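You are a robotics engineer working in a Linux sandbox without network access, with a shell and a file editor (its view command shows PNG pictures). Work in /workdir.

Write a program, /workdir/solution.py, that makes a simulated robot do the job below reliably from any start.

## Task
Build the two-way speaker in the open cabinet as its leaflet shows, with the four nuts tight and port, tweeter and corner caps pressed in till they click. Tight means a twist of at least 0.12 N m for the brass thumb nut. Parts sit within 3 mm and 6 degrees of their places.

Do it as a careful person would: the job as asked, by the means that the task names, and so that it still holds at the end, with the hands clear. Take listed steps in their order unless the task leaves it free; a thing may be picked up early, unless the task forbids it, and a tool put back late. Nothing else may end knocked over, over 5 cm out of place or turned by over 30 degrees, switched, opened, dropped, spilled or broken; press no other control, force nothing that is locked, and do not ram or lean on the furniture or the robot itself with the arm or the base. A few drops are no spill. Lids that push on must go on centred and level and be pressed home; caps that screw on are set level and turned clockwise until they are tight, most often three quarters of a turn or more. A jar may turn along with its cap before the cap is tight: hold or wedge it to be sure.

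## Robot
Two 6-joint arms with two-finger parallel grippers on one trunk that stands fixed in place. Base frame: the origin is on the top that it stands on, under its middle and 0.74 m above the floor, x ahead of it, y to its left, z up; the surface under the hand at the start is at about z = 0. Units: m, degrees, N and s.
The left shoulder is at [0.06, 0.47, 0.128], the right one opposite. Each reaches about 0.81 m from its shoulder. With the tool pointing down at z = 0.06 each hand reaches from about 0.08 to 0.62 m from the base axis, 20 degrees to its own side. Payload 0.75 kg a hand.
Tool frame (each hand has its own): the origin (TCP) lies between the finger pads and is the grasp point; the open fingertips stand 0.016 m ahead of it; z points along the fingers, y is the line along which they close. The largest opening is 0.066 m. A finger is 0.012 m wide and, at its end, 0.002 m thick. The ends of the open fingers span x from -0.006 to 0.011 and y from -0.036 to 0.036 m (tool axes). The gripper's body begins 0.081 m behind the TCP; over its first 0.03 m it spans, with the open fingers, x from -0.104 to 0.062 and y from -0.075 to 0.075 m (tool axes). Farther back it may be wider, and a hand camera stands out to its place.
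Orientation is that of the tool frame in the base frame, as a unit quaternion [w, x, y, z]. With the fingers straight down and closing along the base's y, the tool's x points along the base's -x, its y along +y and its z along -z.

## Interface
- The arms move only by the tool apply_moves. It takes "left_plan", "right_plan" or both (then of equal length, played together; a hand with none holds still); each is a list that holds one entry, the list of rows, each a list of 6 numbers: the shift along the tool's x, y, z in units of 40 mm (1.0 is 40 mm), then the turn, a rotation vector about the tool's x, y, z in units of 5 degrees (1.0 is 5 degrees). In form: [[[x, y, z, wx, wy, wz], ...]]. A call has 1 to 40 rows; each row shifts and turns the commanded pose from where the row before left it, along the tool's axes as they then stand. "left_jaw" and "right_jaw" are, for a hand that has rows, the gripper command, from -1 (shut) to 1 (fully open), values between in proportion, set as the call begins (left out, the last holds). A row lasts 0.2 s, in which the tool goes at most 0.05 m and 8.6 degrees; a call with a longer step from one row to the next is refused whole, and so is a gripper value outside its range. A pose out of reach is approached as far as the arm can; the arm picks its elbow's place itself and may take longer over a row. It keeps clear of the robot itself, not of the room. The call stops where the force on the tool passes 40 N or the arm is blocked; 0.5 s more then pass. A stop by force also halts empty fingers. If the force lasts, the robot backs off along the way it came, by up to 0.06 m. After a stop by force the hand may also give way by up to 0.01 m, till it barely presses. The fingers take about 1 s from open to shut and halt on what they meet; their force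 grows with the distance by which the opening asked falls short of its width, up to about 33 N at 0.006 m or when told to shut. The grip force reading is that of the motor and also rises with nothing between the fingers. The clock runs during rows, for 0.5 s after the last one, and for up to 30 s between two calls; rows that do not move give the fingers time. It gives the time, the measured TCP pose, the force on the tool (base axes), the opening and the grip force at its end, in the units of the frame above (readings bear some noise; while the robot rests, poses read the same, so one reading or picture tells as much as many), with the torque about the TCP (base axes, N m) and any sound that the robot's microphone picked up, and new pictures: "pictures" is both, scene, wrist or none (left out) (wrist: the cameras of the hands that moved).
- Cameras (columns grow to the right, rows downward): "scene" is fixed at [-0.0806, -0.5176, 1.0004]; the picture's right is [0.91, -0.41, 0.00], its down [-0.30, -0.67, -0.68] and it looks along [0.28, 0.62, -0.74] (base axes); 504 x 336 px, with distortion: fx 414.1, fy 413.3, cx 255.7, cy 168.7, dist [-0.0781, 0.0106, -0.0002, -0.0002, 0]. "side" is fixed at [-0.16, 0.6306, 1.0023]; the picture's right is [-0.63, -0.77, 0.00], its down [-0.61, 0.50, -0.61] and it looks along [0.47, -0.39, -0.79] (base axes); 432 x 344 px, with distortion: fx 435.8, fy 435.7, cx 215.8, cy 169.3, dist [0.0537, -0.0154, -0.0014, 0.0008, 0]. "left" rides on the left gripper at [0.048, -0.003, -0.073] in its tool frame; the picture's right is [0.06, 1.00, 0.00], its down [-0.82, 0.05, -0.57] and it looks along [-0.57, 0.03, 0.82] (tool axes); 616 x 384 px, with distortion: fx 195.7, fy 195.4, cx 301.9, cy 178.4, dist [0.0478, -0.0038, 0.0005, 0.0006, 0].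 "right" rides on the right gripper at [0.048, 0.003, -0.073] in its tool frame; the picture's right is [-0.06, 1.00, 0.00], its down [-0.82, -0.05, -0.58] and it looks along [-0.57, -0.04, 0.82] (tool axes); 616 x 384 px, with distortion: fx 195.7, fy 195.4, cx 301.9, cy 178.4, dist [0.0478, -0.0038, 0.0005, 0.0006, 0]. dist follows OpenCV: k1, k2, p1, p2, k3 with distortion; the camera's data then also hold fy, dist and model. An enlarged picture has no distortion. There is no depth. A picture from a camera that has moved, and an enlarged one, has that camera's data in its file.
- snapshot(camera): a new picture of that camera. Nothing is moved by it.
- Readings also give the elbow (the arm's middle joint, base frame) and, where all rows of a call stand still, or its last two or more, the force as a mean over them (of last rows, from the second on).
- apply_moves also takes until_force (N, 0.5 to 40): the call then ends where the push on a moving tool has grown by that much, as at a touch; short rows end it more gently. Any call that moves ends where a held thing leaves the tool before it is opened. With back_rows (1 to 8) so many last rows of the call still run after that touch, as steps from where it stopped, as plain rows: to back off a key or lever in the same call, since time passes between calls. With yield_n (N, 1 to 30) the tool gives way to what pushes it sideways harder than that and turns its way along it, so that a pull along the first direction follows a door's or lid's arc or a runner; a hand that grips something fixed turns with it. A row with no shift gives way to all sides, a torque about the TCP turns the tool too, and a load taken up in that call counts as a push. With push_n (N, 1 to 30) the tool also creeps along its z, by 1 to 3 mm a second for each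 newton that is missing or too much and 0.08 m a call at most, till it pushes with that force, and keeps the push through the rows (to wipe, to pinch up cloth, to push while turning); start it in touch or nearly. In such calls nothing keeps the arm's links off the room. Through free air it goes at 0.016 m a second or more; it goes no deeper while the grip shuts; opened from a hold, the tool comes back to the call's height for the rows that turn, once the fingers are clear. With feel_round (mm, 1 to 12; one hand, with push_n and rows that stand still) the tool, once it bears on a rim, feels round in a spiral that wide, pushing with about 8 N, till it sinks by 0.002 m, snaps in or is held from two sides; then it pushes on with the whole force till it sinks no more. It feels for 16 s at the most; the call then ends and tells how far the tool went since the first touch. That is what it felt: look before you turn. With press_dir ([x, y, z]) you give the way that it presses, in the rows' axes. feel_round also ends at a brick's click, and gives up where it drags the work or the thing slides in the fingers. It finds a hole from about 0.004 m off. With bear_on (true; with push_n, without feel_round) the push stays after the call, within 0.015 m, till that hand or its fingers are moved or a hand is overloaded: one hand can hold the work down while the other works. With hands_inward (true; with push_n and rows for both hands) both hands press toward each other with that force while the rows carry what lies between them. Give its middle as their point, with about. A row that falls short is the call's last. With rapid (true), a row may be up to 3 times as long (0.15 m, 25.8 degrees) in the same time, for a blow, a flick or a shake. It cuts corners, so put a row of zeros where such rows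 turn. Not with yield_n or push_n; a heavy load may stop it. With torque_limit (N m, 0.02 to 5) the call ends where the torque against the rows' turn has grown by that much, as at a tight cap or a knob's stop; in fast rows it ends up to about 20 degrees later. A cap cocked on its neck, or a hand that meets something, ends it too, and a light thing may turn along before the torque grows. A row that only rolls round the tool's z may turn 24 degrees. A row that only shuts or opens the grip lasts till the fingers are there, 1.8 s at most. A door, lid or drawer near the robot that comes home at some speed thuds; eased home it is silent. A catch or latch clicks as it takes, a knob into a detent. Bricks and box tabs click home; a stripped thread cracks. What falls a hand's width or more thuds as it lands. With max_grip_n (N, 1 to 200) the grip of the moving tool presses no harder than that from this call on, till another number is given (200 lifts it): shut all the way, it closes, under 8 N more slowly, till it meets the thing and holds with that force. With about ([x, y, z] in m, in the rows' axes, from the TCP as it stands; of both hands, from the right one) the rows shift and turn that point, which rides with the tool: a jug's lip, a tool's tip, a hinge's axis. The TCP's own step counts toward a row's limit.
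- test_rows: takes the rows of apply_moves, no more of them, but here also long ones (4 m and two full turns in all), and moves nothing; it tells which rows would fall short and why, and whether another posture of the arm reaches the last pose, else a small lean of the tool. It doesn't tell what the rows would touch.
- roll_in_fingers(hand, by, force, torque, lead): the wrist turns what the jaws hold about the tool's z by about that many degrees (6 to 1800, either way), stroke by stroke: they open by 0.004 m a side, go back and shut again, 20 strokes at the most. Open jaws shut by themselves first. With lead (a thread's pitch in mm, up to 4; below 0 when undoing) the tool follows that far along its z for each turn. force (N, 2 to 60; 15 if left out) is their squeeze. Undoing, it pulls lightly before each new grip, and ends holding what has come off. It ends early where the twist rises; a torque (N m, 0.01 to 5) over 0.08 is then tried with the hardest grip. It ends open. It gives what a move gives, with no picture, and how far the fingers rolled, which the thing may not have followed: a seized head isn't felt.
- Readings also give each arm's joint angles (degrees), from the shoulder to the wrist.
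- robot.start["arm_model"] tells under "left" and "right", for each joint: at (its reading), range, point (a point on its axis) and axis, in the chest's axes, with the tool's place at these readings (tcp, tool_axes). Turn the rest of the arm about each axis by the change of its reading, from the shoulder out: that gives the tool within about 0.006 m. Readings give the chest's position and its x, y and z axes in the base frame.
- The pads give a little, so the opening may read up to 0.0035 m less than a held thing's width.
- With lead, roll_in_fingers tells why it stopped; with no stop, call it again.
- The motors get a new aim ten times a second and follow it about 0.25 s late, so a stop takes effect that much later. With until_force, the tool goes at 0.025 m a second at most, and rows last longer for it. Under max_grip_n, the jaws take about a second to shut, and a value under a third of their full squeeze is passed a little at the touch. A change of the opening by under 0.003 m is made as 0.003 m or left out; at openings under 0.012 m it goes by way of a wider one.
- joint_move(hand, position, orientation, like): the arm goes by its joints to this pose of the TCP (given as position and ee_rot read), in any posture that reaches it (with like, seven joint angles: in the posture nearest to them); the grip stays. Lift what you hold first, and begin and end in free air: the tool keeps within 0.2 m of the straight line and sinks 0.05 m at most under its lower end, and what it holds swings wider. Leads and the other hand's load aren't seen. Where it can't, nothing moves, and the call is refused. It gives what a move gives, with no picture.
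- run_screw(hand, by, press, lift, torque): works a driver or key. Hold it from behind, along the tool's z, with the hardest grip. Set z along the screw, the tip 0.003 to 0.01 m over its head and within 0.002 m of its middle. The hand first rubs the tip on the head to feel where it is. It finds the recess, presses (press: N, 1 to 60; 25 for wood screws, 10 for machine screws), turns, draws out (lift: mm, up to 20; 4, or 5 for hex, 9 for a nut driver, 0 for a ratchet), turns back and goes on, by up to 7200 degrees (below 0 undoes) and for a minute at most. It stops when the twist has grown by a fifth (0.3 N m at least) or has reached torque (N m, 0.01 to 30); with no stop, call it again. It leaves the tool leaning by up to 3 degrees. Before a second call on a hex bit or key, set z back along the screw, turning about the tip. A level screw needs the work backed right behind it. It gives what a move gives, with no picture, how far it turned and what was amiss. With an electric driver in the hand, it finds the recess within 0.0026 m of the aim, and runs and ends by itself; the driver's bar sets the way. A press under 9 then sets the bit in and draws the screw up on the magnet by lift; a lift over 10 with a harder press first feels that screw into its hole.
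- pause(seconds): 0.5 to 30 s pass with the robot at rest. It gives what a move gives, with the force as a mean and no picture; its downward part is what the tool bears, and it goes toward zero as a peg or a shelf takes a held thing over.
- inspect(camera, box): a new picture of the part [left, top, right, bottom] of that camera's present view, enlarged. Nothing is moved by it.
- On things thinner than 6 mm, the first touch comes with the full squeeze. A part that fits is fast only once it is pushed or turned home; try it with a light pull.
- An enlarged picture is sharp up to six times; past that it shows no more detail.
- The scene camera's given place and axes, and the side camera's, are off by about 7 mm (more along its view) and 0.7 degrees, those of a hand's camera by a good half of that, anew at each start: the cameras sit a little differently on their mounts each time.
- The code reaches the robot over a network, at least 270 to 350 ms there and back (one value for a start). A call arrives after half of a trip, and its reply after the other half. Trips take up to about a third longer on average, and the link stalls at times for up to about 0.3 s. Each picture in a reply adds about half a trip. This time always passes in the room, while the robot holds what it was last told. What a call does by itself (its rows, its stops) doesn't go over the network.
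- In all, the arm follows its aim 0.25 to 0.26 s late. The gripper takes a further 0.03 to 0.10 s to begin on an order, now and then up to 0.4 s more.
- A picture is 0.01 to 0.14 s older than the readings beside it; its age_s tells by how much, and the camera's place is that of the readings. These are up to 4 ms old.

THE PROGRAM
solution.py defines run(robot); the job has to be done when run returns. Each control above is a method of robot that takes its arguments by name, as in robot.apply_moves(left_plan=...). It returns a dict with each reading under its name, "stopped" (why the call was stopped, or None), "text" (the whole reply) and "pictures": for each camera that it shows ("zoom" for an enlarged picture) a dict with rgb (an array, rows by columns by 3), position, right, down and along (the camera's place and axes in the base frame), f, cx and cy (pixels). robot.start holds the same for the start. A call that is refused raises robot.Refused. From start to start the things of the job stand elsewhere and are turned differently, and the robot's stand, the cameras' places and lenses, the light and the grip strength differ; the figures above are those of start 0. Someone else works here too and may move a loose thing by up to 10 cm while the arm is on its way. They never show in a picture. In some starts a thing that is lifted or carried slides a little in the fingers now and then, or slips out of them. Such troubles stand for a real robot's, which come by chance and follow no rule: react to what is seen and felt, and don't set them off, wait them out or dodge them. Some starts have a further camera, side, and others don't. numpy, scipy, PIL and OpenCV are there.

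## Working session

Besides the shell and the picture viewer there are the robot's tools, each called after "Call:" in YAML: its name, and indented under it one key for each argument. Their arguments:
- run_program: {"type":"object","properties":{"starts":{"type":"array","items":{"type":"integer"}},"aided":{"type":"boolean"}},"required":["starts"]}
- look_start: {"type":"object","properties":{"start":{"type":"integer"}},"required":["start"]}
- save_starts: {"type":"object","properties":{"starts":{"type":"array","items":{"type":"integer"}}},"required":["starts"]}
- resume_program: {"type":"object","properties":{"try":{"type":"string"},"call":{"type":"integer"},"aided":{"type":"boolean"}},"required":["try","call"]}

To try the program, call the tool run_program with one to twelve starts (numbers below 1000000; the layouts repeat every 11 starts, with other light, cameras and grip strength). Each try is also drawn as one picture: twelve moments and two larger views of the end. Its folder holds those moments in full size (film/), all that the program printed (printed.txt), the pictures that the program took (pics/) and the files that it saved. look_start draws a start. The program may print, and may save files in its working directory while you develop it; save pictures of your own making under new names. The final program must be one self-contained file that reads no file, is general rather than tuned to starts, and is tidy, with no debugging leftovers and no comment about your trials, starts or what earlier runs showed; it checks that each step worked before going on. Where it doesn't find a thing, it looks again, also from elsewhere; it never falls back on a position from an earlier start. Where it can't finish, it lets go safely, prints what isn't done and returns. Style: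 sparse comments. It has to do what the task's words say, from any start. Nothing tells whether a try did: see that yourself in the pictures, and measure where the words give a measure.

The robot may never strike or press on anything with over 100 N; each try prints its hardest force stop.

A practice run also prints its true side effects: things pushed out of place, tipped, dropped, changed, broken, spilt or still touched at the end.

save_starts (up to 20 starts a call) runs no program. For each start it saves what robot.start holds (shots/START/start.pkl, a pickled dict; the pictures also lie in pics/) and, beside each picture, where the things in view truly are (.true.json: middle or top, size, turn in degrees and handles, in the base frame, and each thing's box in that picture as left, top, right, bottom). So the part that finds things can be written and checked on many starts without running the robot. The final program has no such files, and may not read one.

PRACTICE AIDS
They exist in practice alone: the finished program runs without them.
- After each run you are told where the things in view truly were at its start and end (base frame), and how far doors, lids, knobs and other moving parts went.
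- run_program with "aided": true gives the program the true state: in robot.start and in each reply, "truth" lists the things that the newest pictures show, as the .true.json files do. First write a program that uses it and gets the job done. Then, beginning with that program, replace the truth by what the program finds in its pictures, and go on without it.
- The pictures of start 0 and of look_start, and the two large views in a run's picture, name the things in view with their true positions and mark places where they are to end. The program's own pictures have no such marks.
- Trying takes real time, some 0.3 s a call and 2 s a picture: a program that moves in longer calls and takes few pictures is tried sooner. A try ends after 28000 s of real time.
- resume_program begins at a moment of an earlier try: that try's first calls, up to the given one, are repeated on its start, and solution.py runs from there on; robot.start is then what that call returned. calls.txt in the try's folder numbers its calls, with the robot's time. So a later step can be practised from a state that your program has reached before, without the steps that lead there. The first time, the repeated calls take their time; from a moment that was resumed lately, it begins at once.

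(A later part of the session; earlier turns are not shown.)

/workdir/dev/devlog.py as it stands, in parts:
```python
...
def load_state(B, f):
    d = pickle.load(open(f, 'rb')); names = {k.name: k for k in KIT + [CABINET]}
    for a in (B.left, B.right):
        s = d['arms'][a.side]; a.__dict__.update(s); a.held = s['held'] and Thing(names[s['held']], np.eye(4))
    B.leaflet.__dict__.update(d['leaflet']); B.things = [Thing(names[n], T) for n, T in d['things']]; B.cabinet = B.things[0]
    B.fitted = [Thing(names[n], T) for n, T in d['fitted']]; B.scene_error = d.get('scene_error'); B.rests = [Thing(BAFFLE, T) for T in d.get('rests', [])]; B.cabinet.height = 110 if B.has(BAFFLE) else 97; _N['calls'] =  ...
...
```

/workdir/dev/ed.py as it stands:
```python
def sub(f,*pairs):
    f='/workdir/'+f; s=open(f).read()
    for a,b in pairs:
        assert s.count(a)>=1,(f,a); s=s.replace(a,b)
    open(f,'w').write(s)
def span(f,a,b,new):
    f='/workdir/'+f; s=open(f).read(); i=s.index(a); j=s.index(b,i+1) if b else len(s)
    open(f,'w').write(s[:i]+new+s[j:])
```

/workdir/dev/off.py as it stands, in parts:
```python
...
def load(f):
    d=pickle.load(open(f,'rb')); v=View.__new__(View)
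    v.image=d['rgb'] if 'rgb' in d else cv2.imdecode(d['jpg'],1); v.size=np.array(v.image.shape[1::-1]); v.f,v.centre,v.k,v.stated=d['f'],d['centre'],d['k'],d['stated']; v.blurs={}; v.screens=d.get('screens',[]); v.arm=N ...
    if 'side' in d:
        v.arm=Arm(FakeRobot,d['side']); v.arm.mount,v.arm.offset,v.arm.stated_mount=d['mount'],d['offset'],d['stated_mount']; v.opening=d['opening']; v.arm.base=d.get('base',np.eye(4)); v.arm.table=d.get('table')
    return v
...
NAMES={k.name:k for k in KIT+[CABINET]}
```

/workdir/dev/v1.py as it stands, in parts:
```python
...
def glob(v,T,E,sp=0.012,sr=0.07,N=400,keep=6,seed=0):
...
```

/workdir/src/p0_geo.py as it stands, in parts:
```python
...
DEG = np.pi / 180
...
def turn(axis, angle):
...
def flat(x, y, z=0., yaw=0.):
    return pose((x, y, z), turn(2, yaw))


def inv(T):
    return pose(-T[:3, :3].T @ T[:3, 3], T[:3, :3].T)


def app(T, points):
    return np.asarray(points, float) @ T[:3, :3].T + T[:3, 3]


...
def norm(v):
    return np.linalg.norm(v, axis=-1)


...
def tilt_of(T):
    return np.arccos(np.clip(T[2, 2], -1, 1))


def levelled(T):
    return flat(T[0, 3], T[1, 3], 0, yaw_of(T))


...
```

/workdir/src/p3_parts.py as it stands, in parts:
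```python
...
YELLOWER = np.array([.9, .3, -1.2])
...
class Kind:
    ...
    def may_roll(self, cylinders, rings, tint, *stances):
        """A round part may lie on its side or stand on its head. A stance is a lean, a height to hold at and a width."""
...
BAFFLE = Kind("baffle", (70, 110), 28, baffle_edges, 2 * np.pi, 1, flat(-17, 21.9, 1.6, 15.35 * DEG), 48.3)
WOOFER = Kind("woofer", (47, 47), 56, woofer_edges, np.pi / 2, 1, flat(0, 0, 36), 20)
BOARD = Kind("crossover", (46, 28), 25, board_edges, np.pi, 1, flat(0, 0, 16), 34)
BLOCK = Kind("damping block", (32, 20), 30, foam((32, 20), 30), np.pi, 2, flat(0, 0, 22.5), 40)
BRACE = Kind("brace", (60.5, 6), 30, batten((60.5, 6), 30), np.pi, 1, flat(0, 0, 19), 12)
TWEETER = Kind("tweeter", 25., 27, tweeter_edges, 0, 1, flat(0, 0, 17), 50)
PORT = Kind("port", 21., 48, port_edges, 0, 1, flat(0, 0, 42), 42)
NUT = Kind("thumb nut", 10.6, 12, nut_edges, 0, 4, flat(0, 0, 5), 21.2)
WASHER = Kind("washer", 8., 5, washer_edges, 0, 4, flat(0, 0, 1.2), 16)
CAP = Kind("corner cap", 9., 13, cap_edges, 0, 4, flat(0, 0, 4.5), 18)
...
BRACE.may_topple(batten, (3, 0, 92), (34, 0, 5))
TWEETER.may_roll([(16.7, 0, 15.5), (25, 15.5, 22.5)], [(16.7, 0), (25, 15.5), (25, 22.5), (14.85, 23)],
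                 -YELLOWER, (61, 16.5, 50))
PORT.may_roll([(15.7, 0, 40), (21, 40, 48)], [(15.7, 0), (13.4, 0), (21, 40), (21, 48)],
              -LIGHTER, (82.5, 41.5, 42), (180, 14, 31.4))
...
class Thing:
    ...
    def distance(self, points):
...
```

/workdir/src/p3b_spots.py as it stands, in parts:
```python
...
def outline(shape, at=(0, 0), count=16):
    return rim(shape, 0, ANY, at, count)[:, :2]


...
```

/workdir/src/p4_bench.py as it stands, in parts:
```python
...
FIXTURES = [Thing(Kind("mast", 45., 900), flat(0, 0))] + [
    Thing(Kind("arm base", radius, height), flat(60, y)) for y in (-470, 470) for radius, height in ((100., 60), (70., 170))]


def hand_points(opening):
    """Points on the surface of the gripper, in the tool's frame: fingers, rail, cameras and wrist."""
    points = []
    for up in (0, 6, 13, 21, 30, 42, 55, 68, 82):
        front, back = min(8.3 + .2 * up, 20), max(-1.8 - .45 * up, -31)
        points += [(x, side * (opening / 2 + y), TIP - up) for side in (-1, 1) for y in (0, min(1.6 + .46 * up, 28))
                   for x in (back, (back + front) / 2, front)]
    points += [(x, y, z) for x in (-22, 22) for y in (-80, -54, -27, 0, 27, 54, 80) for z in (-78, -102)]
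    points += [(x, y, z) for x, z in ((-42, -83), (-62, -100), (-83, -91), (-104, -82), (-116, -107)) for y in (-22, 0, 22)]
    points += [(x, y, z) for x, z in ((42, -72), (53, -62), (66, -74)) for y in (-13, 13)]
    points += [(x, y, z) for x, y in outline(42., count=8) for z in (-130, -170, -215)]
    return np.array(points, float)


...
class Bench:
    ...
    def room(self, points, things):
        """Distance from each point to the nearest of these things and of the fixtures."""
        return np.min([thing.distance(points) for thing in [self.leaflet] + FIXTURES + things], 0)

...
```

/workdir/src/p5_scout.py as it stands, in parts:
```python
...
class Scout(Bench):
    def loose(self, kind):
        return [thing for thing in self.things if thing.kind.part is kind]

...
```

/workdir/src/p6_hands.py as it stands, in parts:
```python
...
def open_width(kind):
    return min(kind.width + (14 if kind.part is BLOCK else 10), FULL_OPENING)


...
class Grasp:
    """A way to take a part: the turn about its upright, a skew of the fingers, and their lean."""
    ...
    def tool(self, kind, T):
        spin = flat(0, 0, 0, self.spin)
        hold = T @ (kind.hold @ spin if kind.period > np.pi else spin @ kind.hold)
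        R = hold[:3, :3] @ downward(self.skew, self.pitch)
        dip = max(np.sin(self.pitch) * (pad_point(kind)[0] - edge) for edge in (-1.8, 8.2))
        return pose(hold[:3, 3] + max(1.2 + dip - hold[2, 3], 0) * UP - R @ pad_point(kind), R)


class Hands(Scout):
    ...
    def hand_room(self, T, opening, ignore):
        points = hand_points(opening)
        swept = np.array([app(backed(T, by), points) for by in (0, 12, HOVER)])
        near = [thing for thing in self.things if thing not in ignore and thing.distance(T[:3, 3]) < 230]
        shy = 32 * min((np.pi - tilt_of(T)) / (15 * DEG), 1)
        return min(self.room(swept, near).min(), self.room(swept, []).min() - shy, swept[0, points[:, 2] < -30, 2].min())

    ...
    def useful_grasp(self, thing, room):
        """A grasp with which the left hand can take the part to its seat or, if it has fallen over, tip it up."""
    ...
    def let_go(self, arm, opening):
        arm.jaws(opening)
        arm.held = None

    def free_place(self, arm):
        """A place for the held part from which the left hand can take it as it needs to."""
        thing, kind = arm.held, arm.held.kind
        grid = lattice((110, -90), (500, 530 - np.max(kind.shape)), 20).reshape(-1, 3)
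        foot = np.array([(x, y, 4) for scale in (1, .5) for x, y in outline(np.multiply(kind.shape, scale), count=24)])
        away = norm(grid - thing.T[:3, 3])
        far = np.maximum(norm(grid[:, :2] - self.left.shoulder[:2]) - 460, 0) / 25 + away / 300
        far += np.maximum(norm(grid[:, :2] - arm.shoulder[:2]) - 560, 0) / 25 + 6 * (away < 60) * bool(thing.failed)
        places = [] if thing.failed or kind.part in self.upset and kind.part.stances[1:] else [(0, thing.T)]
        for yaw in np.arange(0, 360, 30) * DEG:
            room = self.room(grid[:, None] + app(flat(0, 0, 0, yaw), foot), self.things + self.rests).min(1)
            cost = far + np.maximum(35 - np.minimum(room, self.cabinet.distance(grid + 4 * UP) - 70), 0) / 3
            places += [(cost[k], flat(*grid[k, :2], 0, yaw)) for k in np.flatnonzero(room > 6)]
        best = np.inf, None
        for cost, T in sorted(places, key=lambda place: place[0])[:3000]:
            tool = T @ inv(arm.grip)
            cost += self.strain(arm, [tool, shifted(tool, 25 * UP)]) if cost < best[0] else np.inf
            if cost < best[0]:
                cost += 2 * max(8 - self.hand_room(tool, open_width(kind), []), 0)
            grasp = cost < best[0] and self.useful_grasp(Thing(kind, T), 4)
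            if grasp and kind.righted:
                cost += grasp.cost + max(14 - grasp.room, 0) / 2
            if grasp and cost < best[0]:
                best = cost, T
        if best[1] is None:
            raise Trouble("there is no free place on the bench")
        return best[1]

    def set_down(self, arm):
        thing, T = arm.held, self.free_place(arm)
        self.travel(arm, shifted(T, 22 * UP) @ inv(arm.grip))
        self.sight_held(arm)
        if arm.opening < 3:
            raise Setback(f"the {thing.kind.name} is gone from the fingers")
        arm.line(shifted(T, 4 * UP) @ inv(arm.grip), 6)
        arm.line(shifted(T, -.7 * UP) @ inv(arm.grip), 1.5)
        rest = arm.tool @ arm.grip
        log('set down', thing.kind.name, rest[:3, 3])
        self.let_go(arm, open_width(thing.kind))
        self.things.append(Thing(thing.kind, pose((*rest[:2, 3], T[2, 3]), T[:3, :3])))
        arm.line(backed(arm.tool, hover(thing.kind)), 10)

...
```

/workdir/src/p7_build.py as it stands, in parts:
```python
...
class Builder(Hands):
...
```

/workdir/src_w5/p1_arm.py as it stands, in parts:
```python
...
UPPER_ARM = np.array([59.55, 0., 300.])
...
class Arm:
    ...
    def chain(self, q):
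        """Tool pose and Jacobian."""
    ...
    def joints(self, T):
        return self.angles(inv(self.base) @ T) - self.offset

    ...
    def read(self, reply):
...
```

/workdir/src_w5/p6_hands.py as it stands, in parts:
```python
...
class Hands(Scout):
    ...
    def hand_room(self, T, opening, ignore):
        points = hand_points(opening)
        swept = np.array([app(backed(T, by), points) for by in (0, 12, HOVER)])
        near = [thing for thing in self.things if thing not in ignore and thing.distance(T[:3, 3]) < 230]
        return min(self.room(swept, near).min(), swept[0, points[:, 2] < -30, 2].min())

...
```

```bash
cd /workdir && cat src/p7_build.py; cat dev/devlog.py dev/full.py dev/drop.py dev/part.py build.sh
```

```text
# ---------------------------------------------------------------- the job

class Seat:
    """A part's place in the cabinet's frame.

    The part starts to go in when it is entry above that place, and sinks by itself till it is rest above it.
    A part that snaps in has a ledge to press on: the opening of the fingers for that, and the ledge's height."""

    def __init__(self, kind, T, entry, rest=0., lean=0., post=None, ledge=None):
        self.kind, self.T, self.entry, self.rest = kind, T, entry, rest
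        self.lean, self.post, self.ledge = lean, post, ledge


def on_posts(kind, places, z, entry, **more):
    """Seats that are turned so that the fingers close square to the diagonal, where they have room."""
    middle = np.mean(places, 0)
    return [Seat(kind, flat(x, y, z, np.arctan2(np.sign(y - middle[1]), np.sign(x - middle[0]))), entry, **more)
            for x, y in places]


SEATS = [Seat(BOARD, flat(0, -48, 13.4), 7.1),
         *(Seat(BLOCK, flat(26 * side, 60, 9, np.pi / 2), 5.6, lean=-7 * side * DEG) for side in (-1, 1)),
         Seat(BRACE, flat(0, 12, 48), 30.5),
         Seat(BAFFLE, flat(0, 0, 80.4), 16.6),
         Seat(TWEETER, flat(*TWEETER_HOLE, 74.5), 14.3, rest=1.3, ledge=(39, 22.5)),
         Seat(PORT, flat(*PORT_HOLE, 49.3), 39.5, rest=1.3, ledge=(34, 48.1)),
         Seat(WOOFER, flat(*WOOFER_HOLE, 47.2), 18.8),
         *on_posts(WASHER, STUDS, 92.4, 15.6, post=stud_edges),
         *on_posts(NUT, STUDS, 97.4, 10.6, rest=4.3, post=stud_edges),
         *on_posts(CAP, PINS, 89.6, 7.4, rest=1.3, post=pin_edges, ledge=(0, 12.5))]
PROBES = np.array([(.3, 0, 0), (.3, 0, 0), (1.2, 0, 0), (-.9, 0, 0), (.3, 1, 0), (.3, -1, 0)])
STROKE = 150 * DEG
TIGHT = .22


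class Builder(Hands):
    def aim(self, seat, spin, height):
        """The left hand's pose that holds the part this high above its seat."""
        lean = pose(UP * BLOCK.shape[1] * abs(np.sin(seat.lean)), turn(0, seat.lean))
        return self.cabinet.T @ shifted(seat.T, height * UP) @ lean @ flat(0, 0, 0, spin) @ inv(self.left.grip)

    def ways_in(self, seat):
        """The turns and the least lean of the fingers at which the left hand reaches a seat without stretching."""
        arm, kind, T = self.left, seat.kind, self.cabinet.T @ seat.T
        for bend in (34 * DEG, 25 * DEG, 0):
            for pitch in np.array([0] if kind is NUT else [0, -8, -16, -24]) * DEG:
                spins = []
                for spin in kind.spins(np.pi):
                    poses = [Grasp(arm, spin, 0, pitch).tool(kind, shifted(T, UP * z)) for z in (0, self.height_over(seat))]
                    if self.strain(arm, poses) < np.inf and arm.joints(poses[1])[2] > bend:
                        spins.append(spin)
                if spins:
                    return [(spin, pitch) for spin in (spins if kind is BAFFLE else kind.turns())]
        raise Trouble(f"the place of the {kind.name} is out of reach")

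    def height_over(self, seat):
        return max(self.cabinet.height + 10 - seat.T[2, 3], seat.entry + (18 if seat.post else 10))

    @property
    def pitch(self):
        return self.seat_ways[0][1]

    def best_spin(self, seat, heights):
        def cost(spin):
            poses = [self.aim(seat, spin, height) for height in heights]
            camera = app(inv(self.cabinet.T) @ poses[0], (50, 0, 0))
            return self.strain(self.left, poses) + .5 * norm(camera[:2]) / 100

        spin = min(seat.kind.turns(np.pi), key=cost)
        if cost(spin) == np.inf:
            raise Setback(f"the place of the {seat.kind.name} is out of reach")
        return spin

    def sight_post(self, seat):
        """Takes the aim from the stud or pin itself."""
        arm, foot = self.left, self.cabinet.T @ flat(*seat.T[:2, 3])
        view = self.look(arm, app(foot, [(x, y, z) for x, y in outline(8.) for z in (90, 108)]))
        view.hide(arm.held.corners(view.tool @ arm.grip))
        found = locate([view], seat.post, foot, [1.2, 1.2, .05, 2e-4, 2e-4, 1e-3], 1)
        keep('post', view, T=found.T, post=seat.post.__name__)
        log('post', found.share, found.count, gap(foot, found.T)[:3])
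        if found.share > .7 and found.count > 20:
            self.cabinet.T = shifted(self.cabinet.T, found.T[:3, 3] - foot[:3, 3])

    def line_up(self, seat):
        """Looks at the part in the hand and at the speaker. Says whether the hand is still over the seat."""
        arm, before = self.left, self.cabinet.T
        self.check_held(arm)
        if tilt_of(pose(R=downward(0, self.pitch)) @ arm.grip) > 9 * DEG:
            raise Setback(f"the {seat.kind.name} hangs askew in the fingers")
        if seat.kind in (BAFFLE, WOOFER):
            if not self.follow_speaker() and self.scene_error is not None:
                self.scene_error = None
                self.find_speaker()
                return False
        elif not self.sight_speaker(arm):
            self.find_speaker()
            return False
        if seat.post:
            self.sight_post(seat)
        return norm(app(self.cabinet.T, seat.T[:3, 3]) - app(before, seat.T[:3, 3])) < 8

    def bring_over(self, seat):
        """Brings the held part over its seat. Returns the spin at which it is to go in."""
        arm, above = self.left, self.height_over(seat)
        for attempt in range(4):
            spin = self.best_spin(seat, (0, above))
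            self.travel(arm, self.aim(seat, spin, above) @ pose((-10 if seat.post else 0, 0, 0)))
            if self.line_up(seat):
                break
        else:
            raise Setback(f"the {seat.kind.name} could not be lined up with its place")
        if above > seat.entry + 25:
            arm.line(self.aim(seat, spin, above - 4), 4)
            arm.line(self.aim(seat, spin, seat.entry + 10), 9, rest=1)
            self.check_held(arm)
            before = self.cabinet.T
            if seat.kind is not WOOFER and self.sight_speaker(arm) and norm(gap(before, self.cabinet.T)[:2]) > 2.5:
                self.cabinet.T = before
        elif seat.post:
            arm.line(self.aim(seat, spin, seat.entry + 10), 6)
        return spin

    def lower(self, seat, spin, height, pace):
        """Lowers the part, which may touch. Returns how far above that height it stays."""
        arm, goal = self.left, self.aim(seat, spin, height)
        arm.line(goal, pace, rest=1, free=False)
        miss = (inv(self.cabinet.T) @ arm.tool @ arm.grip - inv(self.cabinet.T) @ goal @ arm.grip)[:3, 3]
        log('lower', height, miss, arm.reply['left_ft_force'], arm.opening)
        return miss[2]

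    def start_in(self, seat, spin):
        """A part that misses its way in is either held up or tipped in the fingers. A washer may tip and still be on."""
        arm, grip = self.left, self.left.grip
        arm.settle(self.aim(seat, spin, seat.entry + 1), grip[:3, 3], .55 if seat.kind is WASHER else .8, 5, 3)
        if self.lower(seat, spin, seat.entry - 6, 1.) > 3.2 or not self.sight_held(arm):
            return False
        if tilt_of(inv(grip) @ arm.grip) > (17 if seat.kind is WASHER else 4) * DEG or gap(grip, arm.grip)[2] > 2:
            return False
        arm.grip = pose(arm.grip[:3, 3], grip[:3, :3])
        return True

    def sink(self, seat, spin, height):
        """Says whether the part goes down as far as it should by itself."""
        lag, end = 0, seat.rest - 2
        while height > end and lag < 4.5:
            height = max(height - 12, end)
            lag = self.lower(seat, spin, height, 2.5)
        return height + lag < seat.rest + 2.3

    def insert(self, seat, probes):
        arm = self.left
        for attempt in range(4):
            spin = self.bring_over(seat)
            probe = arm.tool[:3, :3] @ next(probes) * (.85 if seat.post else 1.2)
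            self.cabinet.T = shifted(self.cabinet.T, probe)
            entered = self.start_in(seat, spin) and self.sink(seat, spin, seat.entry - 6)
            self.cabinet.T = shifted(self.cabinet.T, -probe)
            if entered:
                return spin
            log('not in')
            arm.relax()
            arm.line(shifted(arm.tool, UP * (seat.T[2, 3] + seat.entry + 8 - (arm.tool @ arm.grip)[2, 3])), 4)
        raise Setback(f"the {seat.kind.name} would not go in")

    def clicked(self):
        return "snap" in self.left.sounds or "click" in self.left.sounds

    def press_home(self, seat, spin):
        """Sets the fingertips on top of the part, and presses harder and harder till there is a click."""
        arm, (opening, ledge) = self.left, seat.ledge
        tip = np.array([7.5 if self.pitch else PAD, 0, TIP])
        T = self.cabinet.T @ seat.T @ pose(UP * (ledge + seat.rest), downward(spin, self.pitch)) @ pose(-tip)
        arm.line(shifted(T, 8 * UP), 4)
        arm.jaws(opening)
        arm.settle(shifted(T, 2 * UP), tip, 1., 5, 3)
        arm.line(shifted(T, -UP), 1., rest=1, free=False)
        for step in range(10):
            if self.clicked() or arm.press(5, 3, 1):
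                break
            log('press', app(inv(self.cabinet.T), app(arm.tool, tip)) - UP * ledge, arm.reply['left_ft_force'], arm.opening)
        arm.relax()
        arm.line(shifted(T, 6 * UP), 4)
        return self.clicked()

    def tighten(self):
        """Turns a snug nut on in small steps. Far past tight, the fingers would slide off it."""
        arm, twists = self.left, []
        for step in range(12):
            arm.roll(5 * DEG, 6 * DEG)
            twists.append(arm.reply["left_moment"][2])
            if step and (np.mean(twists[-2:]) > TIGHT or sum(twist > .16 for twist in twists) > 5):
                log('tight', twists)
                return True
        log('not tight', twists)
        return False

    def centre_on_nut(self, seat, rise=0.):
        """Brings the open fingers round a nut on its stud, if they have strayed from it."""
        arm, goal = self.left, app(self.cabinet.T @ seat.T, (0, 0, 5.5 + TIP + rise))
        miss = arm.tool[:3, 3] - goal
        log('stroke', miss)
        if norm(miss[:2]) > 2 or abs(miss[2]) > 2.7:
            arm.settle(pose(goal, downward(yaw_of(arm.tool @ pose(R=downward(0))))), within=1.2, drop=3, tries=2)

    def screw_on(self, seat):
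        """Runs the nut down stroke by stroke. Says whether it is tight."""
        arm = self.left
        arm.held, snug = None, False
        for stroke in range(16):
            if snug and self.tighten():
                return True
            stopped = arm.roll(max(arm.q[5] + STROKE, DEG), 20 * DEG, torque_limit=.09)
            snug = bool(stopped) or arm.reply["left_moment"][2] > .14
            arm.jaws(NUT.width + 9)
            arm.roll(arm.q[5] - STROKE, 23 * DEG)
            self.centre_on_nut(seat)
            arm.jaws(0)
            if not self.grips(arm, NUT):
                break
        return False

    def inspect_seat(self, seat, spin):
        """Where the part has come to lie, seen from its place; None if it isn't near it."""
        arm = self.left
        if not self.sight_speaker(arm):
            self.find_speaker()
            self.travel(arm, self.aim(seat, spin, HOVER))
            self.sight_speaker(arm)
        guess = self.cabinet.T @ seat.T @ flat(0, 0, 0, spin)
        view = self.look(arm, Thing(seat.kind, guess).corners(margin=5), 1)
        twist = .02 if seat.kind.period else .001
        seated, raised = (locate([view], plain(seat.kind.edges), guess, [1.5, 1.5, rise, .015 * rise, .015 * rise, twist])
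                          for rise in (.05, 2))
        found = raised if raised.share > seated.share + .1 else seated
        log('seat both', seated.share, gap(guess, seated.T)[:3], raised.share, gap(guess, raised.T)[:3])
        keep('seat', view, T=found.T, kind=seat.kind.name, cab=self.cabinet.T)
        log('seat', seat.kind.name, found.share, found.count, gap(guess, found.T)[:3], gap(guess, found.T)[3:] / DEG)
        return inv(guess) @ found.T if found.share > .45 else None

    def mount(self, seat, probes):
        arm, thing = self.left, self.left.held
        arm.sounds = ""
        spin = self.insert(seat, probes)
        for attempt in range(3):
            fast = seat.kind is not NUT or self.screw_on(seat)
            if seat.kind is not NUT:
                arm.relax()
            opening = min(max(arm.opening, seat.kind.width - 2) + 9, FULL_OPENING)
            self.let_go(arm, opening)
            above = shifted(arm.tool, UP * HOVER)
            if seat.ledge and not self.clicked():
                fast = self.press_home(seat, spin)
            arm.line(above, 8, rest=1, opening=opening)
            self.fitted.append(Thing(seat.kind, seat.T))
            self.cabinet.height = 110 if self.has(BAFFLE) else CABINET.height
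            off = self.inspect_seat(seat, spin)
            if fast and off is not None and norm(off[:3, 3]) < 3 and norm(rotvec(off[:3, :3])) < 5 * DEG:
                return
            self.fitted.pop()
            log('NOT SEATED', fast)
            if off is None or norm(off[:2, 3]) > 3:
                break
            if seat.kind is NUT:
                if attempt == 2:
                    raise Trouble("a thumb nut would not go tight")
                self.centre_on_nut(seat, off[2, 3])
                arm.jaws(0)
                continue
            arm.settle(self.aim(seat, spin, off[2, 3]), drop=12, tries=2)
            arm.jaws(0)
            arm.held = thing
            if not (self.grips(arm, seat.kind) and self.sink(seat, spin, max(off[2, 3], seat.rest))):
                break
        raise Setback(f"the {seat.kind.name} did not come to sit in its place")

    def install(self, seat):
        probes = cycle(PROBES)
        for attempt in range(10):
            try:
                if attempt:
                    self.recover()
                    self.find_speaker()
                if seat.kind in (BAFFLE, WOOFER):
                    self.mark_speaker()
                self.seat_ways = self.ways_in(seat)
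                self.fetch(seat.kind)
                return self.mount(seat, probes)
            except Setback as setback:
                log('SETBACK', setback)
                trouble = setback
        raise Trouble(str(trouble))

    def prepare(self):
        for attempt in range(3):
            try:
                self.find_cabinet()
                self.calibrate()
                self.mark_speaker()
                return self.survey()
            except Setback as setback:
                log('SETBACK', setback)
                trouble = setback
        raise Trouble(str(trouble))

    def withdraw(self):
        """Puts down whatever is held and takes the hands away."""
        for arm in (self.left, self.right):
            if arm.held and arm.opening > 3:
                self.set_down(arm)
            arm.held = None
            self.park(arm)


import pickle, time, traceback, os
np.set_printoptions(precision=2, suppress=True, linewidth=200)
_LOG = open('log.txt', 'a')
_T0 = time.time()
_N = dict(keep=0, calls=0, t=0.)
def log(*a):
    print('[%d %.0fs]' % (_N['calls'], _N['t']), *[round(float(v), 2) if isinstance(v, (float, np.floating)) else v for v in a], file=_LOG, flush=True)
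def keep(name, view, **more):
    a = view.arm
    d = dict(jpg=cv2.imencode('.png', view.image)[1], f=view.f, centre=view.centre, k=view.k, stated=view.stated, eye=view.eye, screens=view.screens, **more)
    if a: d.update(side=a.side, opening=view.opening, mount=a.mount, offset=a.offset, base=a.base, stated_mount=a.stated_mount, table=a.table)
    os.makedirs('k', exist_ok=True)
    pickle.dump(d, open('k/%04d_%s.pkl' % (_N['calls'], name), 'wb'))
class Spy:
    def __init__(self, robot): self._r = robot; self.start = robot.start; self.Refused = robot.Refused
    def __getattr__(self, name):
        def call(**k):
            r = getattr(self._r, name)(**k); _N['calls'] += 1; _N['t'] = r.get('time', _N['t'])
            extra = {key: v for key, v in r.items() if not key.startswith(('left', 'right', 'chest')) and not key.startswith(('stopped in', 'stops so')) and key not in ('time', 'pictures', 'text', 'truth') and v}
            if extra: log('  ~', name, str(extra)[:400])
            return r
        return call
def save_state(B, tag):
    arms = {a.side: dict(base=a.base, offset=a.offset, mount=a.mount, stated_mount=a.stated_mount, command=a.command, table=a.table, grip=a.grip, held=a.held and a.held.kind.name, mount_samples=a.mount_samples[:8]) for a in (B.left, B.right)}
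    os.makedirs('st', exist_ok=True)
    pickle.dump(dict(arms=arms, leaflet=B.leaflet.__dict__, things=[(t.kind.name, t.T) for t in B.things], fitted=[(t.kind.name, t.T) for t in B.fitted], scene_error=B.scene_error, rests=[t.T for t in B.rests], calls=_N['calls'], pics=B.robot.start['pictures']), open('st/%04d_%s.pkl' % (_N['calls'], tag), 'wb'))
    log('=== state', tag, 'wall', round(time.time() - _T0))
def load_state(B, f):
    d = pickle.load(open(f, 'rb')); names = {k.name: k for k in KIT + [CABINET]}
    for a in (B.left, B.right):
        s = d['arms'][a.side]; a.__dict__.update(s); a.held = s['held'] and Thing(names[s['held']], np.eye(4))
    B.leaflet.__dict__.update(d['leaflet']); B.things = [Thing(names[n], T) for n, T in d['things']]; B.cabinet = B.things[0]
    B.fitted = [Thing(names[n], T) for n, T in d['fitted']]; B.scene_error = d.get('scene_error'); B.rests = [Thing(BAFFLE, T) for T in d.get('rests', [])]; B.cabinet.height = 110 if B.has(BAFFLE) else 97; _N['calls'] = d['calls']
def resumed(robot, f):
    f = __import__('glob').glob('/workdir/runs/' + f)[0]
    start = dict(robot.pause(seconds=.5)); start['pictures'] = pickle.load(open(f, 'rb'))['pics']; robot.start = start
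    B = Builder(robot); load_state(B, f); _N['calls'] += 1
    return B
def run(robot):
    try: main(Spy(robot))
    except Exception: log(traceback.format_exc()[-900:]); print('EXC')
def main(robot):
    import glob
    if robot.start.get('time', 0) > 1: B = resumed(robot, open('/workdir/dev/resume.txt').read().strip())
    else:
        B = Builder(robot); B.prepare(); save_state(B, 'survey')
    try:
        for seat in SEATS[len(B.fitted):]:
            B.install(seat); save_state(B, seat.kind.name.split()[-1])
        print('DONE')
    except Trouble as t:
        log('TROUBLE', t); print('TROUBLE', len(B.fitted), t)
    B.withdraw()
def main(robot):
    import copy
    B = Builder(robot); B.prepare(); save_state(B, 'survey')
    rnd = np.random.default_rng(int(robot.start['left_position'][1] * 1e4 + robot.start['right_position'][2] * 1e7) % 100000)
    kinds = [NUT, CAP, BRACE, PORT, TWEETER, BLOCK]
    order = [kinds[i] for i in rnd.permutation(6)]
    order = [BRACE] + [k for k in order if k is not BRACE] + [PORT, CAP, BRACE, NUT]
    arm = B.left
    for kind in order:
        if _N['calls'] > 800: break
        try:
            B.upset.discard(kind)
            B.seat_ways = [(s, 0.) for s in kind.turns()]
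            B.fetch(kind)
            others = B.loose(kind); count = kind.count; kind.count = 1
            decoy = copy.copy(kind); decoy.part = decoy
            for t in others: t.kind = decoy
            # a roomy place, the hand tipped the other way
            grid = lattice((200, -40), (480, 500), 20).reshape(-1, 3)
            room = np.minimum(B.room(grid + 4 * UP, B.things + B.rests), B.cabinet.distance(grid + 4 * UP) - 40)
            pitch, h = rnd.uniform(28, 42) * DEG, rnd.uniform(45, 80) + kind.height / 2
            T = None
            for k in np.argsort(-room)[:60]:
                for yaw in rnd.permutation(12) * 30 * DEG:
                    U = pose(grid[k] + UP * (h + 16), downward(yaw) @ turn(0, pitch + (kind is BLOCK) * .25))
                    if T is None and arm.reaches(U, 5 * DEG) and B.clearance(arm, [U], 66) > 5: T = U
            B.travel(arm, T)
            arm.jaws(66); arm.held = None
            robot.pause(seconds=1.)
            log('DROPPED', kind.name, T[:3, 3], pitch / DEG)
            c0 = _N['calls']
            B.seat_ways = [(s, 0.) for s in kind.turns()]
            try:
                B.search(kind, T[:3, 3])
                B.fetch(kind)
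                log('RIGHTED', kind.name, _N['calls'] - c0)
                B.set_down(arm)
                B.examine(B.loose(kind)[0])
            finally:
                kind.count = count
                for t in others: t.kind = kind
        except Trouble as t:
            log('TROUBLE', kind.name, t)
            try: B.recover()
            except Trouble as t: log('TROUBLE2', t)
        save_state(B, 'drop')
    B.withdraw()
def main(robot):
    f, n = open('/workdir/dev/resume.txt').read().split()
    B = resumed(robot, f)
    try:
        for seat in SEATS[len(B.fitted):int(n)]:
            B.install(seat); save_state(B, seat.kind.name.split()[-1])
        print('DONE')
    except Trouble as t:
        log('TROUBLE', t); print('TROUBLE', len(B.fitted), t)
    B.withdraw()
#!/bin/bash
cd /workdir; cat src/p*.py dev/devlog.py dev/$1.py > solution.py; python3 -m py_compile solution.py
```

```bash
cd /workdir && for d in runs/025_* runs/024_*; do grep -B3 -A1 "stopped" $d/log.txt | grep -v "^--" | cut -c1-260 | head -24; done 2>/dev/null | head -60; cat dev/ed.py
```

```text
[93 228s] set down brace [129.37 -51.04   1.48]
[98 241s] examine brace [(2, 78, 1.0), (0, -22, 0.47), (1, -85, 0.11)] [129.86 -50.51]
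[101 254s] sight brace 1.0 58 [-0.51 -0.39 -0.44]
[105 268s]   ~ apply_moves {'stopped': 'stopped in row 19 (left hand): the force on the tool passed its limit at 52 N (the readings are from after the stop); the commanded pose is now the measured one'}
[105 268s] take brace left spin 0.0 pitch 38.0 room 16.5 miss inf high 5.19
[983 2950s] sight corner cap 0.77 50 [ 1.13  0.53 -0.4 ]
[987 2960s]   settle [-3.91  1.67 -7.75] [-0.31 -0.21 -1.09 -0.25  0.56 -0.58] [ 80.5   57.06  44.49 -35.07  92.04 -65.39]
[990 2968s]   settle [-2.15  0.99 -7.69] [ 0.1  -0.67  0.15 -0.96  0.05 -0.26] [ 80.91  56.6   45.74 -35.79  91.53 -65.07]
[993 2973s]   ~ apply_moves {'stopped': 'stopped in row 4 (left hand): the force on the tool passed its limit at 40 N (the readings are from after the stop); the commanded pose is now the measured one'}
[993 2973s] take corner cap left spin 0.0 pitch 38.0 room 17.49 miss inf high 8.09
[395 977s] set down port [170.3  -28.86  -0.05]
[400 991s] examine port [(1, 131, 0.87), (0, -98, 0.21), (2, -196, 0.18)] [171.19 -29.83]
[403 1005s] sight port 0.91 84 [-0.46 -0.37 -0.3 ]
[405 1009s]   ~ apply_moves {'stopped': 'stopped in row 4 (left hand): the force on the tool passed its limit at 40 N (the readings are from after the stop); the commanded pose is now the measured one'}
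[405 1009s] take port left spin 180.0 pitch -48.25 room 7.44 miss inf high 40.09
[363 900s] identify thumb nut [(2.71, array([237., 382.]))]
[365 903s] examine thumb nut [(2, 23, 0.68), (0, 11, 0.65), (1, -58, 0.36)] [237.46 382.5 ]
[367 910s] sight thumb nut 0.78 88 [-0.86 -0.25  0.01]
[370 915s]   ~ apply_moves {'stopped': 'stopped in row 5 (left hand): the force on the tool passed its limit at 43 N (the readings are from after the stop); the commanded pose is now the measured one'}
[370 915s] take thumb nut left spin 255.0 pitch 38.0 room 10.31 miss inf high 10.73
[502 1408s] take thumb nut left spin 180.0 pitch 0.0 room 16.96 miss 0.29 high -0.3
[503 1410s] shut 19.5 25.7
[506 1412s] held thumb nut 1.0 61 [-0.01 -0.1   0.7 ] [0.06 0.33 0.01]
[507 1418s]   ~ apply_moves {'stopped': 'stopped in row 18 (left hand): the held thing left the tool; the commanded pose is now the measured one'}
[507 1418s] TROUBLE thumb nut the thumb nut slipped out of the fingers
def sub(f,*pairs):
    f='/workdir/'+f; s=open(f).read()
    for a,b in pairs:
        assert s.count(a)>=1,(f,a); s=s.replace(a,b)
    open(f,'w').write(s)
def span(f,a,b,new):
    f='/workdir/'+f; s=open(f).read(); i=s.index(a); j=s.index(b,i+1) if b else len(s)
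    open(f,'w').write(s[:i]+new+s[j:])
```

```bash
cd /workdir && grep -n "force on the tool" runs/025_*/log.txt runs/024_*/log.txt | cut -c1-80; cat dev/off.py | head -50; ls runs/025_start0 | head -30
```

```text
runs/025_start4/log.txt:54:[105 268s]   ~ apply_moves {'stopped': 'stopped in ro
runs/025_start4/log.txt:415:[993 2973s]   ~ apply_moves {'stopped': 'stopped in 
runs/025_start8/log.txt:190:[405 1009s]   ~ apply_moves {'stopped': 'stopped in 
runs/024_start9/log.txt:168:[370 915s]   ~ apply_moves {'stopped': 'stopped in r
# offline harness: loads the src parts and rebuilds views from kept pickles
import sys,glob,pickle,os,time
for f in sorted(glob.glob('/workdir/src/p*.py')): exec(compile(open(f).read(),f,'exec'))
np.set_printoptions(precision=2,suppress=True,linewidth=200)
def log(*a): pass
def keep(*a,**k): pass
class FakeRobot: start=pickle.load(open('/workdir/shots/0/start.pkl','rb'))
def load(f):
    d=pickle.load(open(f,'rb')); v=View.__new__(View)
    v.image=d['rgb'] if 'rgb' in d else cv2.imdecode(d['jpg'],1); v.size=np.array(v.image.shape[1::-1]); v.f,v.centre,v.k,v.stated=d['f'],d['centre'],d['k'],d['stated']; v.blurs={}; v.screens=d.get('screens',[]); v.arm=None; v.d=d
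    if 'side' in d:
        v.arm=Arm(FakeRobot,d['side']); v.arm.mount,v.arm.offset,v.arm.stated_mount=d['mount'],d['offset'],d['stated_mount']; v.opening=d['opening']; v.arm.base=d.get('base',np.eye(4)); v.arm.table=d.get('table')
    return v
def draw(v,T,model,im=None,sc=1,col=(0,0,255),frame=None):
    if im is None: im=cv2.resize(v.image[:,:,::-1].copy(),None,fx=sc,fy=sc,interpolation=cv2.INTER_CUBIC)
    C=(inv(v.eye) if frame is None else frame)@T; E=visible_edges(v,C,model)
    for p in v.project(app(C,E[:,:3])): cv2.circle(im,(int((p[0]+.5)*sc*16-8),int((p[1]+.5)*sc*16-8)),16,col,-1,cv2.LINE_AA,4)
    return im
def tile(ims,nc,sc=1,out='/tmp/m.png'):
    h=max(i.shape[0] for i in ims); w=max(i.shape[1] for i in ims); M=np.zeros((-(-len(ims)//nc)*h,nc*w,3),np.uint8)
    for k,i in enumerate(ims): M[k//nc*h:k//nc*h+i.shape[0],k%nc*w:k%nc*w+i.shape[1]]=i
    cv2.imwrite(out,cv2.resize(M,None,fx=sc,fy=sc,interpolation=cv2.INTER_AREA))
KINDS={'cabinet':CABINET,'board':BOARD,'block':BLOCK,'brace':BRACE,'baffle':BAFFLE,'tweeter':TWEETER,'tube':PORT,'woofer':WOOFER,'washer':WASHER,'nut':NUT,'cap':CAP}
SURVEYS=['/workdir/runs/009_start7']+[f'/workdir/runs/010_start{k}' for k in(0,3,5,6,8,9)]
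def truths(tr):
    return [Thing(KINDS[t['name'].split()[-1]],flat(t['centre'][0]*1000,t['centre'][1]*1000,12 if 'baffle' in t['name'] else 0,t['yaw']*DEG)) for t in tr if t['name'].split()[-1] in KINDS]

NAMES={k.name:k for k in KIT+[CABINET]}
calls.txt
film
film.png
k
log.txt
pics
printed.txt
solution.py
st
```

View /workdir/start0/pics/000_side.png

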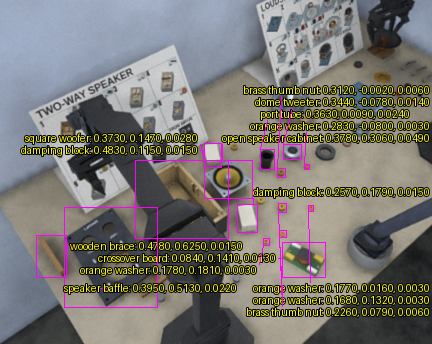

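```bash
cd /workdir && cat > /tmp/fs.py <<'E'
exec(open('/workdir/dev/off.py').read())
for run,call,spin,pitch in (('025_start4',101,0,38),('025_start4',983,0,38),('025_start8',403,180,-48.25),('024_start9',367,255,38)):
    v=load(glob.glob(f'/workdir/runs/{run}/k/{call:04d}_sight.pkl')[0]); d=v.d
    k=NAMES[d['kind']].stances[d.get('stance',2)]
    T=Grasp(v.arm,spin*DEG,0,pitch*DEG).tool(k,d['T'])
    q=v.arm.joints(T)
    print(run,call,k.name,'tcp',T[:3,3],'q',q/DEG)
    print('   rear',app(T,(-104,0,-82)),app(T,(-116,0,-107)),'cam',app(T,(66,0,-74)),'wrist',app(T,(0,0,-200)))
    R2=turn(2,-q[0])@turn(1,q[1]); print('   elbow',v.arm.shoulder+R2@UPPER_ARM)
    J=v.arm.chain(q)[1]; print('   force per Nm',norm(np.linalg.inv(J.T)[:3].T*1000))
    st=sorted(f for f in glob.glob(f'/workdir/runs/{run}/st/*.pkl') if int(os.path.basename(f)[:4])<call)[-1]
    S=pickle.load(open(st,'rb')); pts=app(T,hand_points(30))
    print('   near',sorted([(round(float(Thing(NAMES[n],U).distance(pts).min())),n) for n,U in S['things']])[:3])
E
python3 /tmp/fs.py; sed -n 100,108p runs/025_start4/calls.txt | cut -c1-200
```

```text
025_start4 101 brace tcp [175.57 -51.08  15.5 ] q [65.57 55.32 49.61 34.55 92.04 62.99]
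   rear [308.01 -51.56  16.06] [332.86 -51.65  28.37] cam [169.14 -51.08 114.45] wrist [298.74 -51.58 173.08]
   elbow [176.04 214.53 249.71]
   force per Nm [ 1.75  5.27 10.04  0.51  4.53  3.35]
   near [(21, 'woofer'), (39, 'washer'), (48, 'tweeter')]
025_start4 983 corner cap tcp [262.08 -40.91  16.48] q [ 80.81  57.27  45.58 -34.82  91.49 -64.81]
   rear [ 146.77 -106.03   17.11] [ 125.13 -118.25   29.44] cam [267.73 -37.72 115.42] wrist [ 154.93 -101.44  174.13]
   elbow [105.45 189.08 240.1 ]
   force per Nm [ 1.73  5.79 11.18  0.43  4.94  3.65]
   near [(18, 'thumb nut'), (21, 'damping block'), (25, 'washer')]
025_start8 403 port tcp [185.05  -7.22  31.65] q [  60.3    26.13  107.65   70.95   42.66 -111.83]
   rear [181.01 -14.01 163.85] [186.47  -4.82 189.44] cam [235.69  78.04  31.56] wrist [261.33 121.22 164.64]
   elbow [151.95 308.79 371.11]
   force per Nm [2.49 3.29 4.43 3.61 2.02 4.76]
   near [(8, 'cabinet'), (23, 'woofer'), (26, 'washer')]
024_start9 367 thumb nut tcp [233.44 370.45  15.33] q [ 57.74   6.08 139.6  -32.67  66.53 -26.54]
   rear [199.16 242.53  15.93] [192.72 218.53  28.25] cam [235.07 376.71 114.28] wrist [201.51 251.55 172.95]
   elbow [108.57 393.04 420.  ]
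   force per Nm [3.84 4.17 3.67 2.58 3.77 3.2 ]
   near [(15, 'baffle'), (17, 'cabinet'), (32, 'corner cap')]
100 254.4 s apply_moves
101 254.8 s inspect
102 256.6 s apply_moves
103 258.8 s apply_moves
104 263.6 s apply_moves
105 268.3 s apply_moves
106 269.9 s apply_moves
107 271.5 s apply_moves
108 272.0 s inspect
```

```bash
cd /workdir && cat >> /tmp/fs.py <<'E'
    for n,U in S['things']:
        t=Thing(NAMES[n],U)
        if t.distance(pts).min()<40:
            sh=t.kind.shape; c=np.array([(x,y,z) for x,y in outline(sh,count=60) for z in np.linspace(0,t.height,8)])
            L=app(inv(T),app(U,c)); dd=norm(L[:,None]-hand_points(30)).min(1); print('      ',n,U[:2,3],'nearest in tool frame',L[dd.argmin()])
E
python3 /tmp/fs.py | grep -v "rear\|elbow\|force"; ls runs/025_start4/film
```

```text
025_start4 101 brace tcp [175.57 -51.08  15.5 ] q [65.57 55.32 49.61 34.55 92.04 62.99]
   near [(21, 'woofer'), (39, 'washer'), (48, 'tweeter')]
       woofer [342.69  37.93] nearest in tool frame [-119.37   42.88 -104.76]
       washer [ 259.28 -105.95] nearest in tool frame [-66.83 -51.34 -38.87]
025_start4 983 corner cap tcp [262.08 -40.91  16.48] q [ 80.81  57.27  45.58 -34.82  91.49 -64.81]
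   near [(18, 'thumb nut'), (21, 'damping block'), (25, 'washer')]
       damping block [150.65 -29.49] nearest in tool frame [-79.98 -39.44 -78.98]
       thumb nut [ 151.16 -152.24] nearest in tool frame [-116.6    34.45  -85.16]
       washer [ 261.9  -109.43] nearest in tool frame [-33.18  51.61 -11.28]
025_start8 403 port tcp [185.05  -7.22  31.65] q [  60.3    26.13  107.65   70.95   42.66 -111.83]
   near [(8, 'cabinet'), (23, 'woofer'), (26, 'washer')]
       cabinet [319.77 191.73] nearest in tool frame [  33.65  -34.19 -136.08]
       woofer [358.8   25.63] nearest in tool frame [ 36.59  98.37 -77.72]
       washer [125.22 -28.69] nearest in tool frame [ -8.28 -35.86  49.52]
       washer [209.27 -50.99] nearest in tool frame [ 6.25 36.64 33.21]
       washer [203.02  19.62] nearest in tool frame [36.85  5.82 -1.16]
024_start9 367 thumb nut tcp [233.44 370.45  15.33] q [ 57.74   6.08 139.6  -32.67  66.53 -26.54]
   near [(15, 'baffle'), (17, 'cabinet'), (32, 'corner cap')]
       cabinet [366.78 183.19] nearest in tool frame [ -34.99   82.08 -113.33]
       baffle [395.1  356.56] nearest in tool frame [-31.32  78.02 -66.4 ]
       corner cap [139.85 263.8 ] nearest in tool frame [-102.88  -53.9   -77.28]
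00_0s.png
01_53s.png
02_153s.png
03_254s.png
04_422s.png
05_661s.png
06_1022s.png
07_1262s.png
08_1559s.png
09_1931s.png
10_2648s.png
11_3056s.png
```

```bash
cd /workdir && cp -r src src_w6 && cat > /tmp/e.py <<'E'
exec(open('/workdir/dev/ed.py').read())
sub('src/p4_bench.py',
 ("((100., 60), (70., 170))","((118., 70), (90., 180))"),
 ('''def hand_points(opening):
    """Points on the surface of the gripper, in the tool's frame: fingers, rail, cameras and wrist."""''',
  '''def hand_points(opening, bulk=0.):
    """Points on the surface of the gripper, in the tool's frame: fingers, rail, cameras and wrist. bulk widens the body."""'''),
 ("for x in (-22, 22) for y in (-80,","for x in (-22 - .6 * bulk, 22 + .6 * bulk) for y in (-80,"),
 ("    points += [(x, y, z) for x, z in ((-42, -83), (-62, -100), (-83, -91), (-104, -82), (-116, -107)) for y in (-22, 0, 22)]",
  "    points += [(x, y * (22 + bulk), z) for x, z in ((-42, -83), (-62, -100), (-83, -91), (-104, -82), (-116, -107))\n               for y in (-1, -.5, 0, .5, 1)]"),
 ("outline(42., count=8)","outline(42 + .5 * bulk, count=8)"))
sub('src/p6_hands.py',
 ("        points = hand_points(opening)\n        swept = np.array([app(backed","        points = hand_points(opening, np.clip((np.pi - tilt_of(T)) / DEG * 2 - 48, 0, 26))\n        swept = np.array([app(backed"),
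 ("""        shy = 32 * min((np.pi - tilt_of(T)) / (15 * DEG), 1)
        return min(self.room(swept, near).min(), self.room(swept, []).min() - shy, swept[0, points[:, 2] < -30, 2].min())""",
  """        return min(self.room(swept, near).min(), swept[0, points[:, 2] < -30, 2].min())"""),
 ("self.let_go(arm, open_width(thing.kind))","self.let_go(arm, max(open_width(thing.kind), arm.opening + 11))"),
 ("""                cost += grasp.cost + max(14 - grasp.room, 0) / 2
""","""                rolled = [self.useful_grasp(Thing(kind, T @ flat(0, 9 * side, 0, .1 * side)), 2.5) for side in (-1, 1)]
                cost += grasp.cost + max(14 - grasp.room, 0) / 2 + 8 * rolled.count(None)
"""))
span('src/p3_parts.py','TWEETER.may_roll','PORT.may_roll','''TWEETER.may_roll([(15.2, 0, 1.5), (16.7, 1.5, 15.5), (25, 15.5, 22.5), (8, 22.5, 28.5)],
                 [(15.2, 0), (25, 15.5), (25, 22.5), (14.85, 23)], -YELLOWER, (57, 16.5, 50), (90, 10, 33.4), (180, 10, 33.4))
''')
E
python3 /tmp/e.py; ls -d runs/*/st/*survey* | wc -l;  ls -d runs/02*/st/*survey*; cat > /tmp/fp.py <<'E'
exec(open('/workdir/dev/off.py').read())
src=open('/workdir/dev/devlog.py').read()
exec(src[src.index('def load_state'):src.index('def resumed')]); _N={}
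from multiprocessing import Pool
fs={}
for f in sorted(glob.glob('/workdir/runs/0[12]*/st/*survey*')):
    fs[int(f.split('_start')[1].split('/')[0])%11]=f
def job(a):
    lay,f=a; out=[]
    for kind in (BRACE,BLOCK,TWEETER,PORT,NUT,CAP):
        for si,st in enumerate(kind.stances[1:]):
            B=Builder(FakeRobot); load_state(B,f); t0=time.time()
            gone={BLOCK:[BOARD],BRACE:[BOARD,BLOCK],TWEETER:[BOARD,BLOCK,BRACE,BAFFLE],PORT:[BOARD,BLOCK,BRACE,BAFFLE,TWEETER]}.get(kind,[BOARD,BLOCK,BRACE,BAFFLE,TWEETER,PORT,WOOFER,WASHER])
            me=B.loose(kind)[0]; B.things=[t for t in B.things if t.kind not in gone and t is not me]
            B.upset.add(kind); th=Thing(st,levelled(me.T)); g=Grasp(B.left,0).tool(st,th.T)
            B.left.held=th; B.left.grip=inv(g)@th.T
            try: T=B.free_place(B.left); u=B.useful_grasp(Thing(st,T),4); out.append('%s%d:%d/%ds'%(kind.name.split()[-1][:3],si+1,u.room,time.time()-t0))
            except Trouble: out.append('%s%d:NONE'%(kind.name[:3],si+1))
    return lay,out
with Pool(4) as p:
    for r in p.map(job,sorted(fs.items())): print(r[0],*r[1])
E
nproc; time python3 /tmp/fp.py
```

```text
23
runs/021_start1/st/0056_survey.pkl
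runs/021_start2/st/0062_survey.pkl
runs/021_start8/st/0090_survey.pkl
runs/023_start22/st/0058_survey.pkl
runs/023_start25/st/0058_survey.pkl
runs/023_start26/st/0058_survey.pkl
runs/023_start27/st/0058_survey.pkl
runs/023_start28/st/0058_survey.pkl
runs/023_start31/st/0058_survey.pkl
runs/023_start32/st/0058_survey.pkl
runs/024_start0/st/0059_survey.pkl
runs/024_start1/st/0057_survey.pkl
runs/024_start5/st/0059_survey.pkl
runs/024_start7/st/0059_survey.pkl
runs/024_start9/st/0059_survey.pkl
runs/025_start0/st/0059_survey.pkl
runs/025_start10/st/0059_survey.pkl
runs/025_start2/st/0063_survey.pkl
runs/025_start4/st/0059_survey.pkl
runs/025_start6/st/0063_survey.pkl
runs/025_start8/st/0059_survey.pkl
2
Still running in the background as job /tmp/bash_jobs.1000/f8ae9110ccc4 (pid 8298).
```

```bash
cat /tmp/bash_jobs.1000/f8ae9110ccc4/stdout | tail -12; top -bn1 | head -12
```

```text
runs/024_start0/st/0059_survey.pkl
runs/024_start1/st/0057_survey.pkl
runs/024_start5/st/0059_survey.pkl
runs/024_start7/st/0059_survey.pkl
runs/024_start9/st/0059_survey.pkl
runs/025_start0/st/0059_survey.pkl
runs/025_start10/st/0059_survey.pkl
runs/025_start2/st/0063_survey.pkl
runs/025_start4/st/0059_survey.pkl
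runs/025_start6/st/0063_survey.pkl
runs/025_start8/st/0059_survey.pkl
2
top - 03:55:55 up 16:49,  0 users,  load average: 4.00, 3.89, 2.71
Tasks: 87 total, 5 running, 82 sleep, 0 d-sleep, 0 stopped, 0 zombie
%Cpu(s): 97.7 us,  0.0 sy,  0.0 ni,  0.0 id,  0.0 wa,  0.0 hi,  0.0 si,  2.3 st 
MiB Mem :   3984.7 total,   3499.6 free,    493.5 used,    231.5 buff/cache     
MiB Swap:      0.0 total,      0.0 free,      0.0 used.   3491.3 avail Mem 

  PID USER      PR  NI    VIRT    RES    SHR S  %CPU  %MEM     TIME+ COMMAND
 8311 agent     20   0  509908  76276  16384 R  48.1   1.9   8:07.80 python3.13
 8312 agent     20   0  510356  76704  16384 R  48.1   1.9   8:07.98 python3.13
 8313 agent     20   0  510356  76668  16384 R  48.1   1.9   8:09.21 python3.13
 8314 agent     20   0  510356  76696  16384 R  48.1   1.9   8:09.97 python3.13
    1 root      10 -10   66096  13952  10136 S   0.0   0.3   2:39.67 process_a+
```

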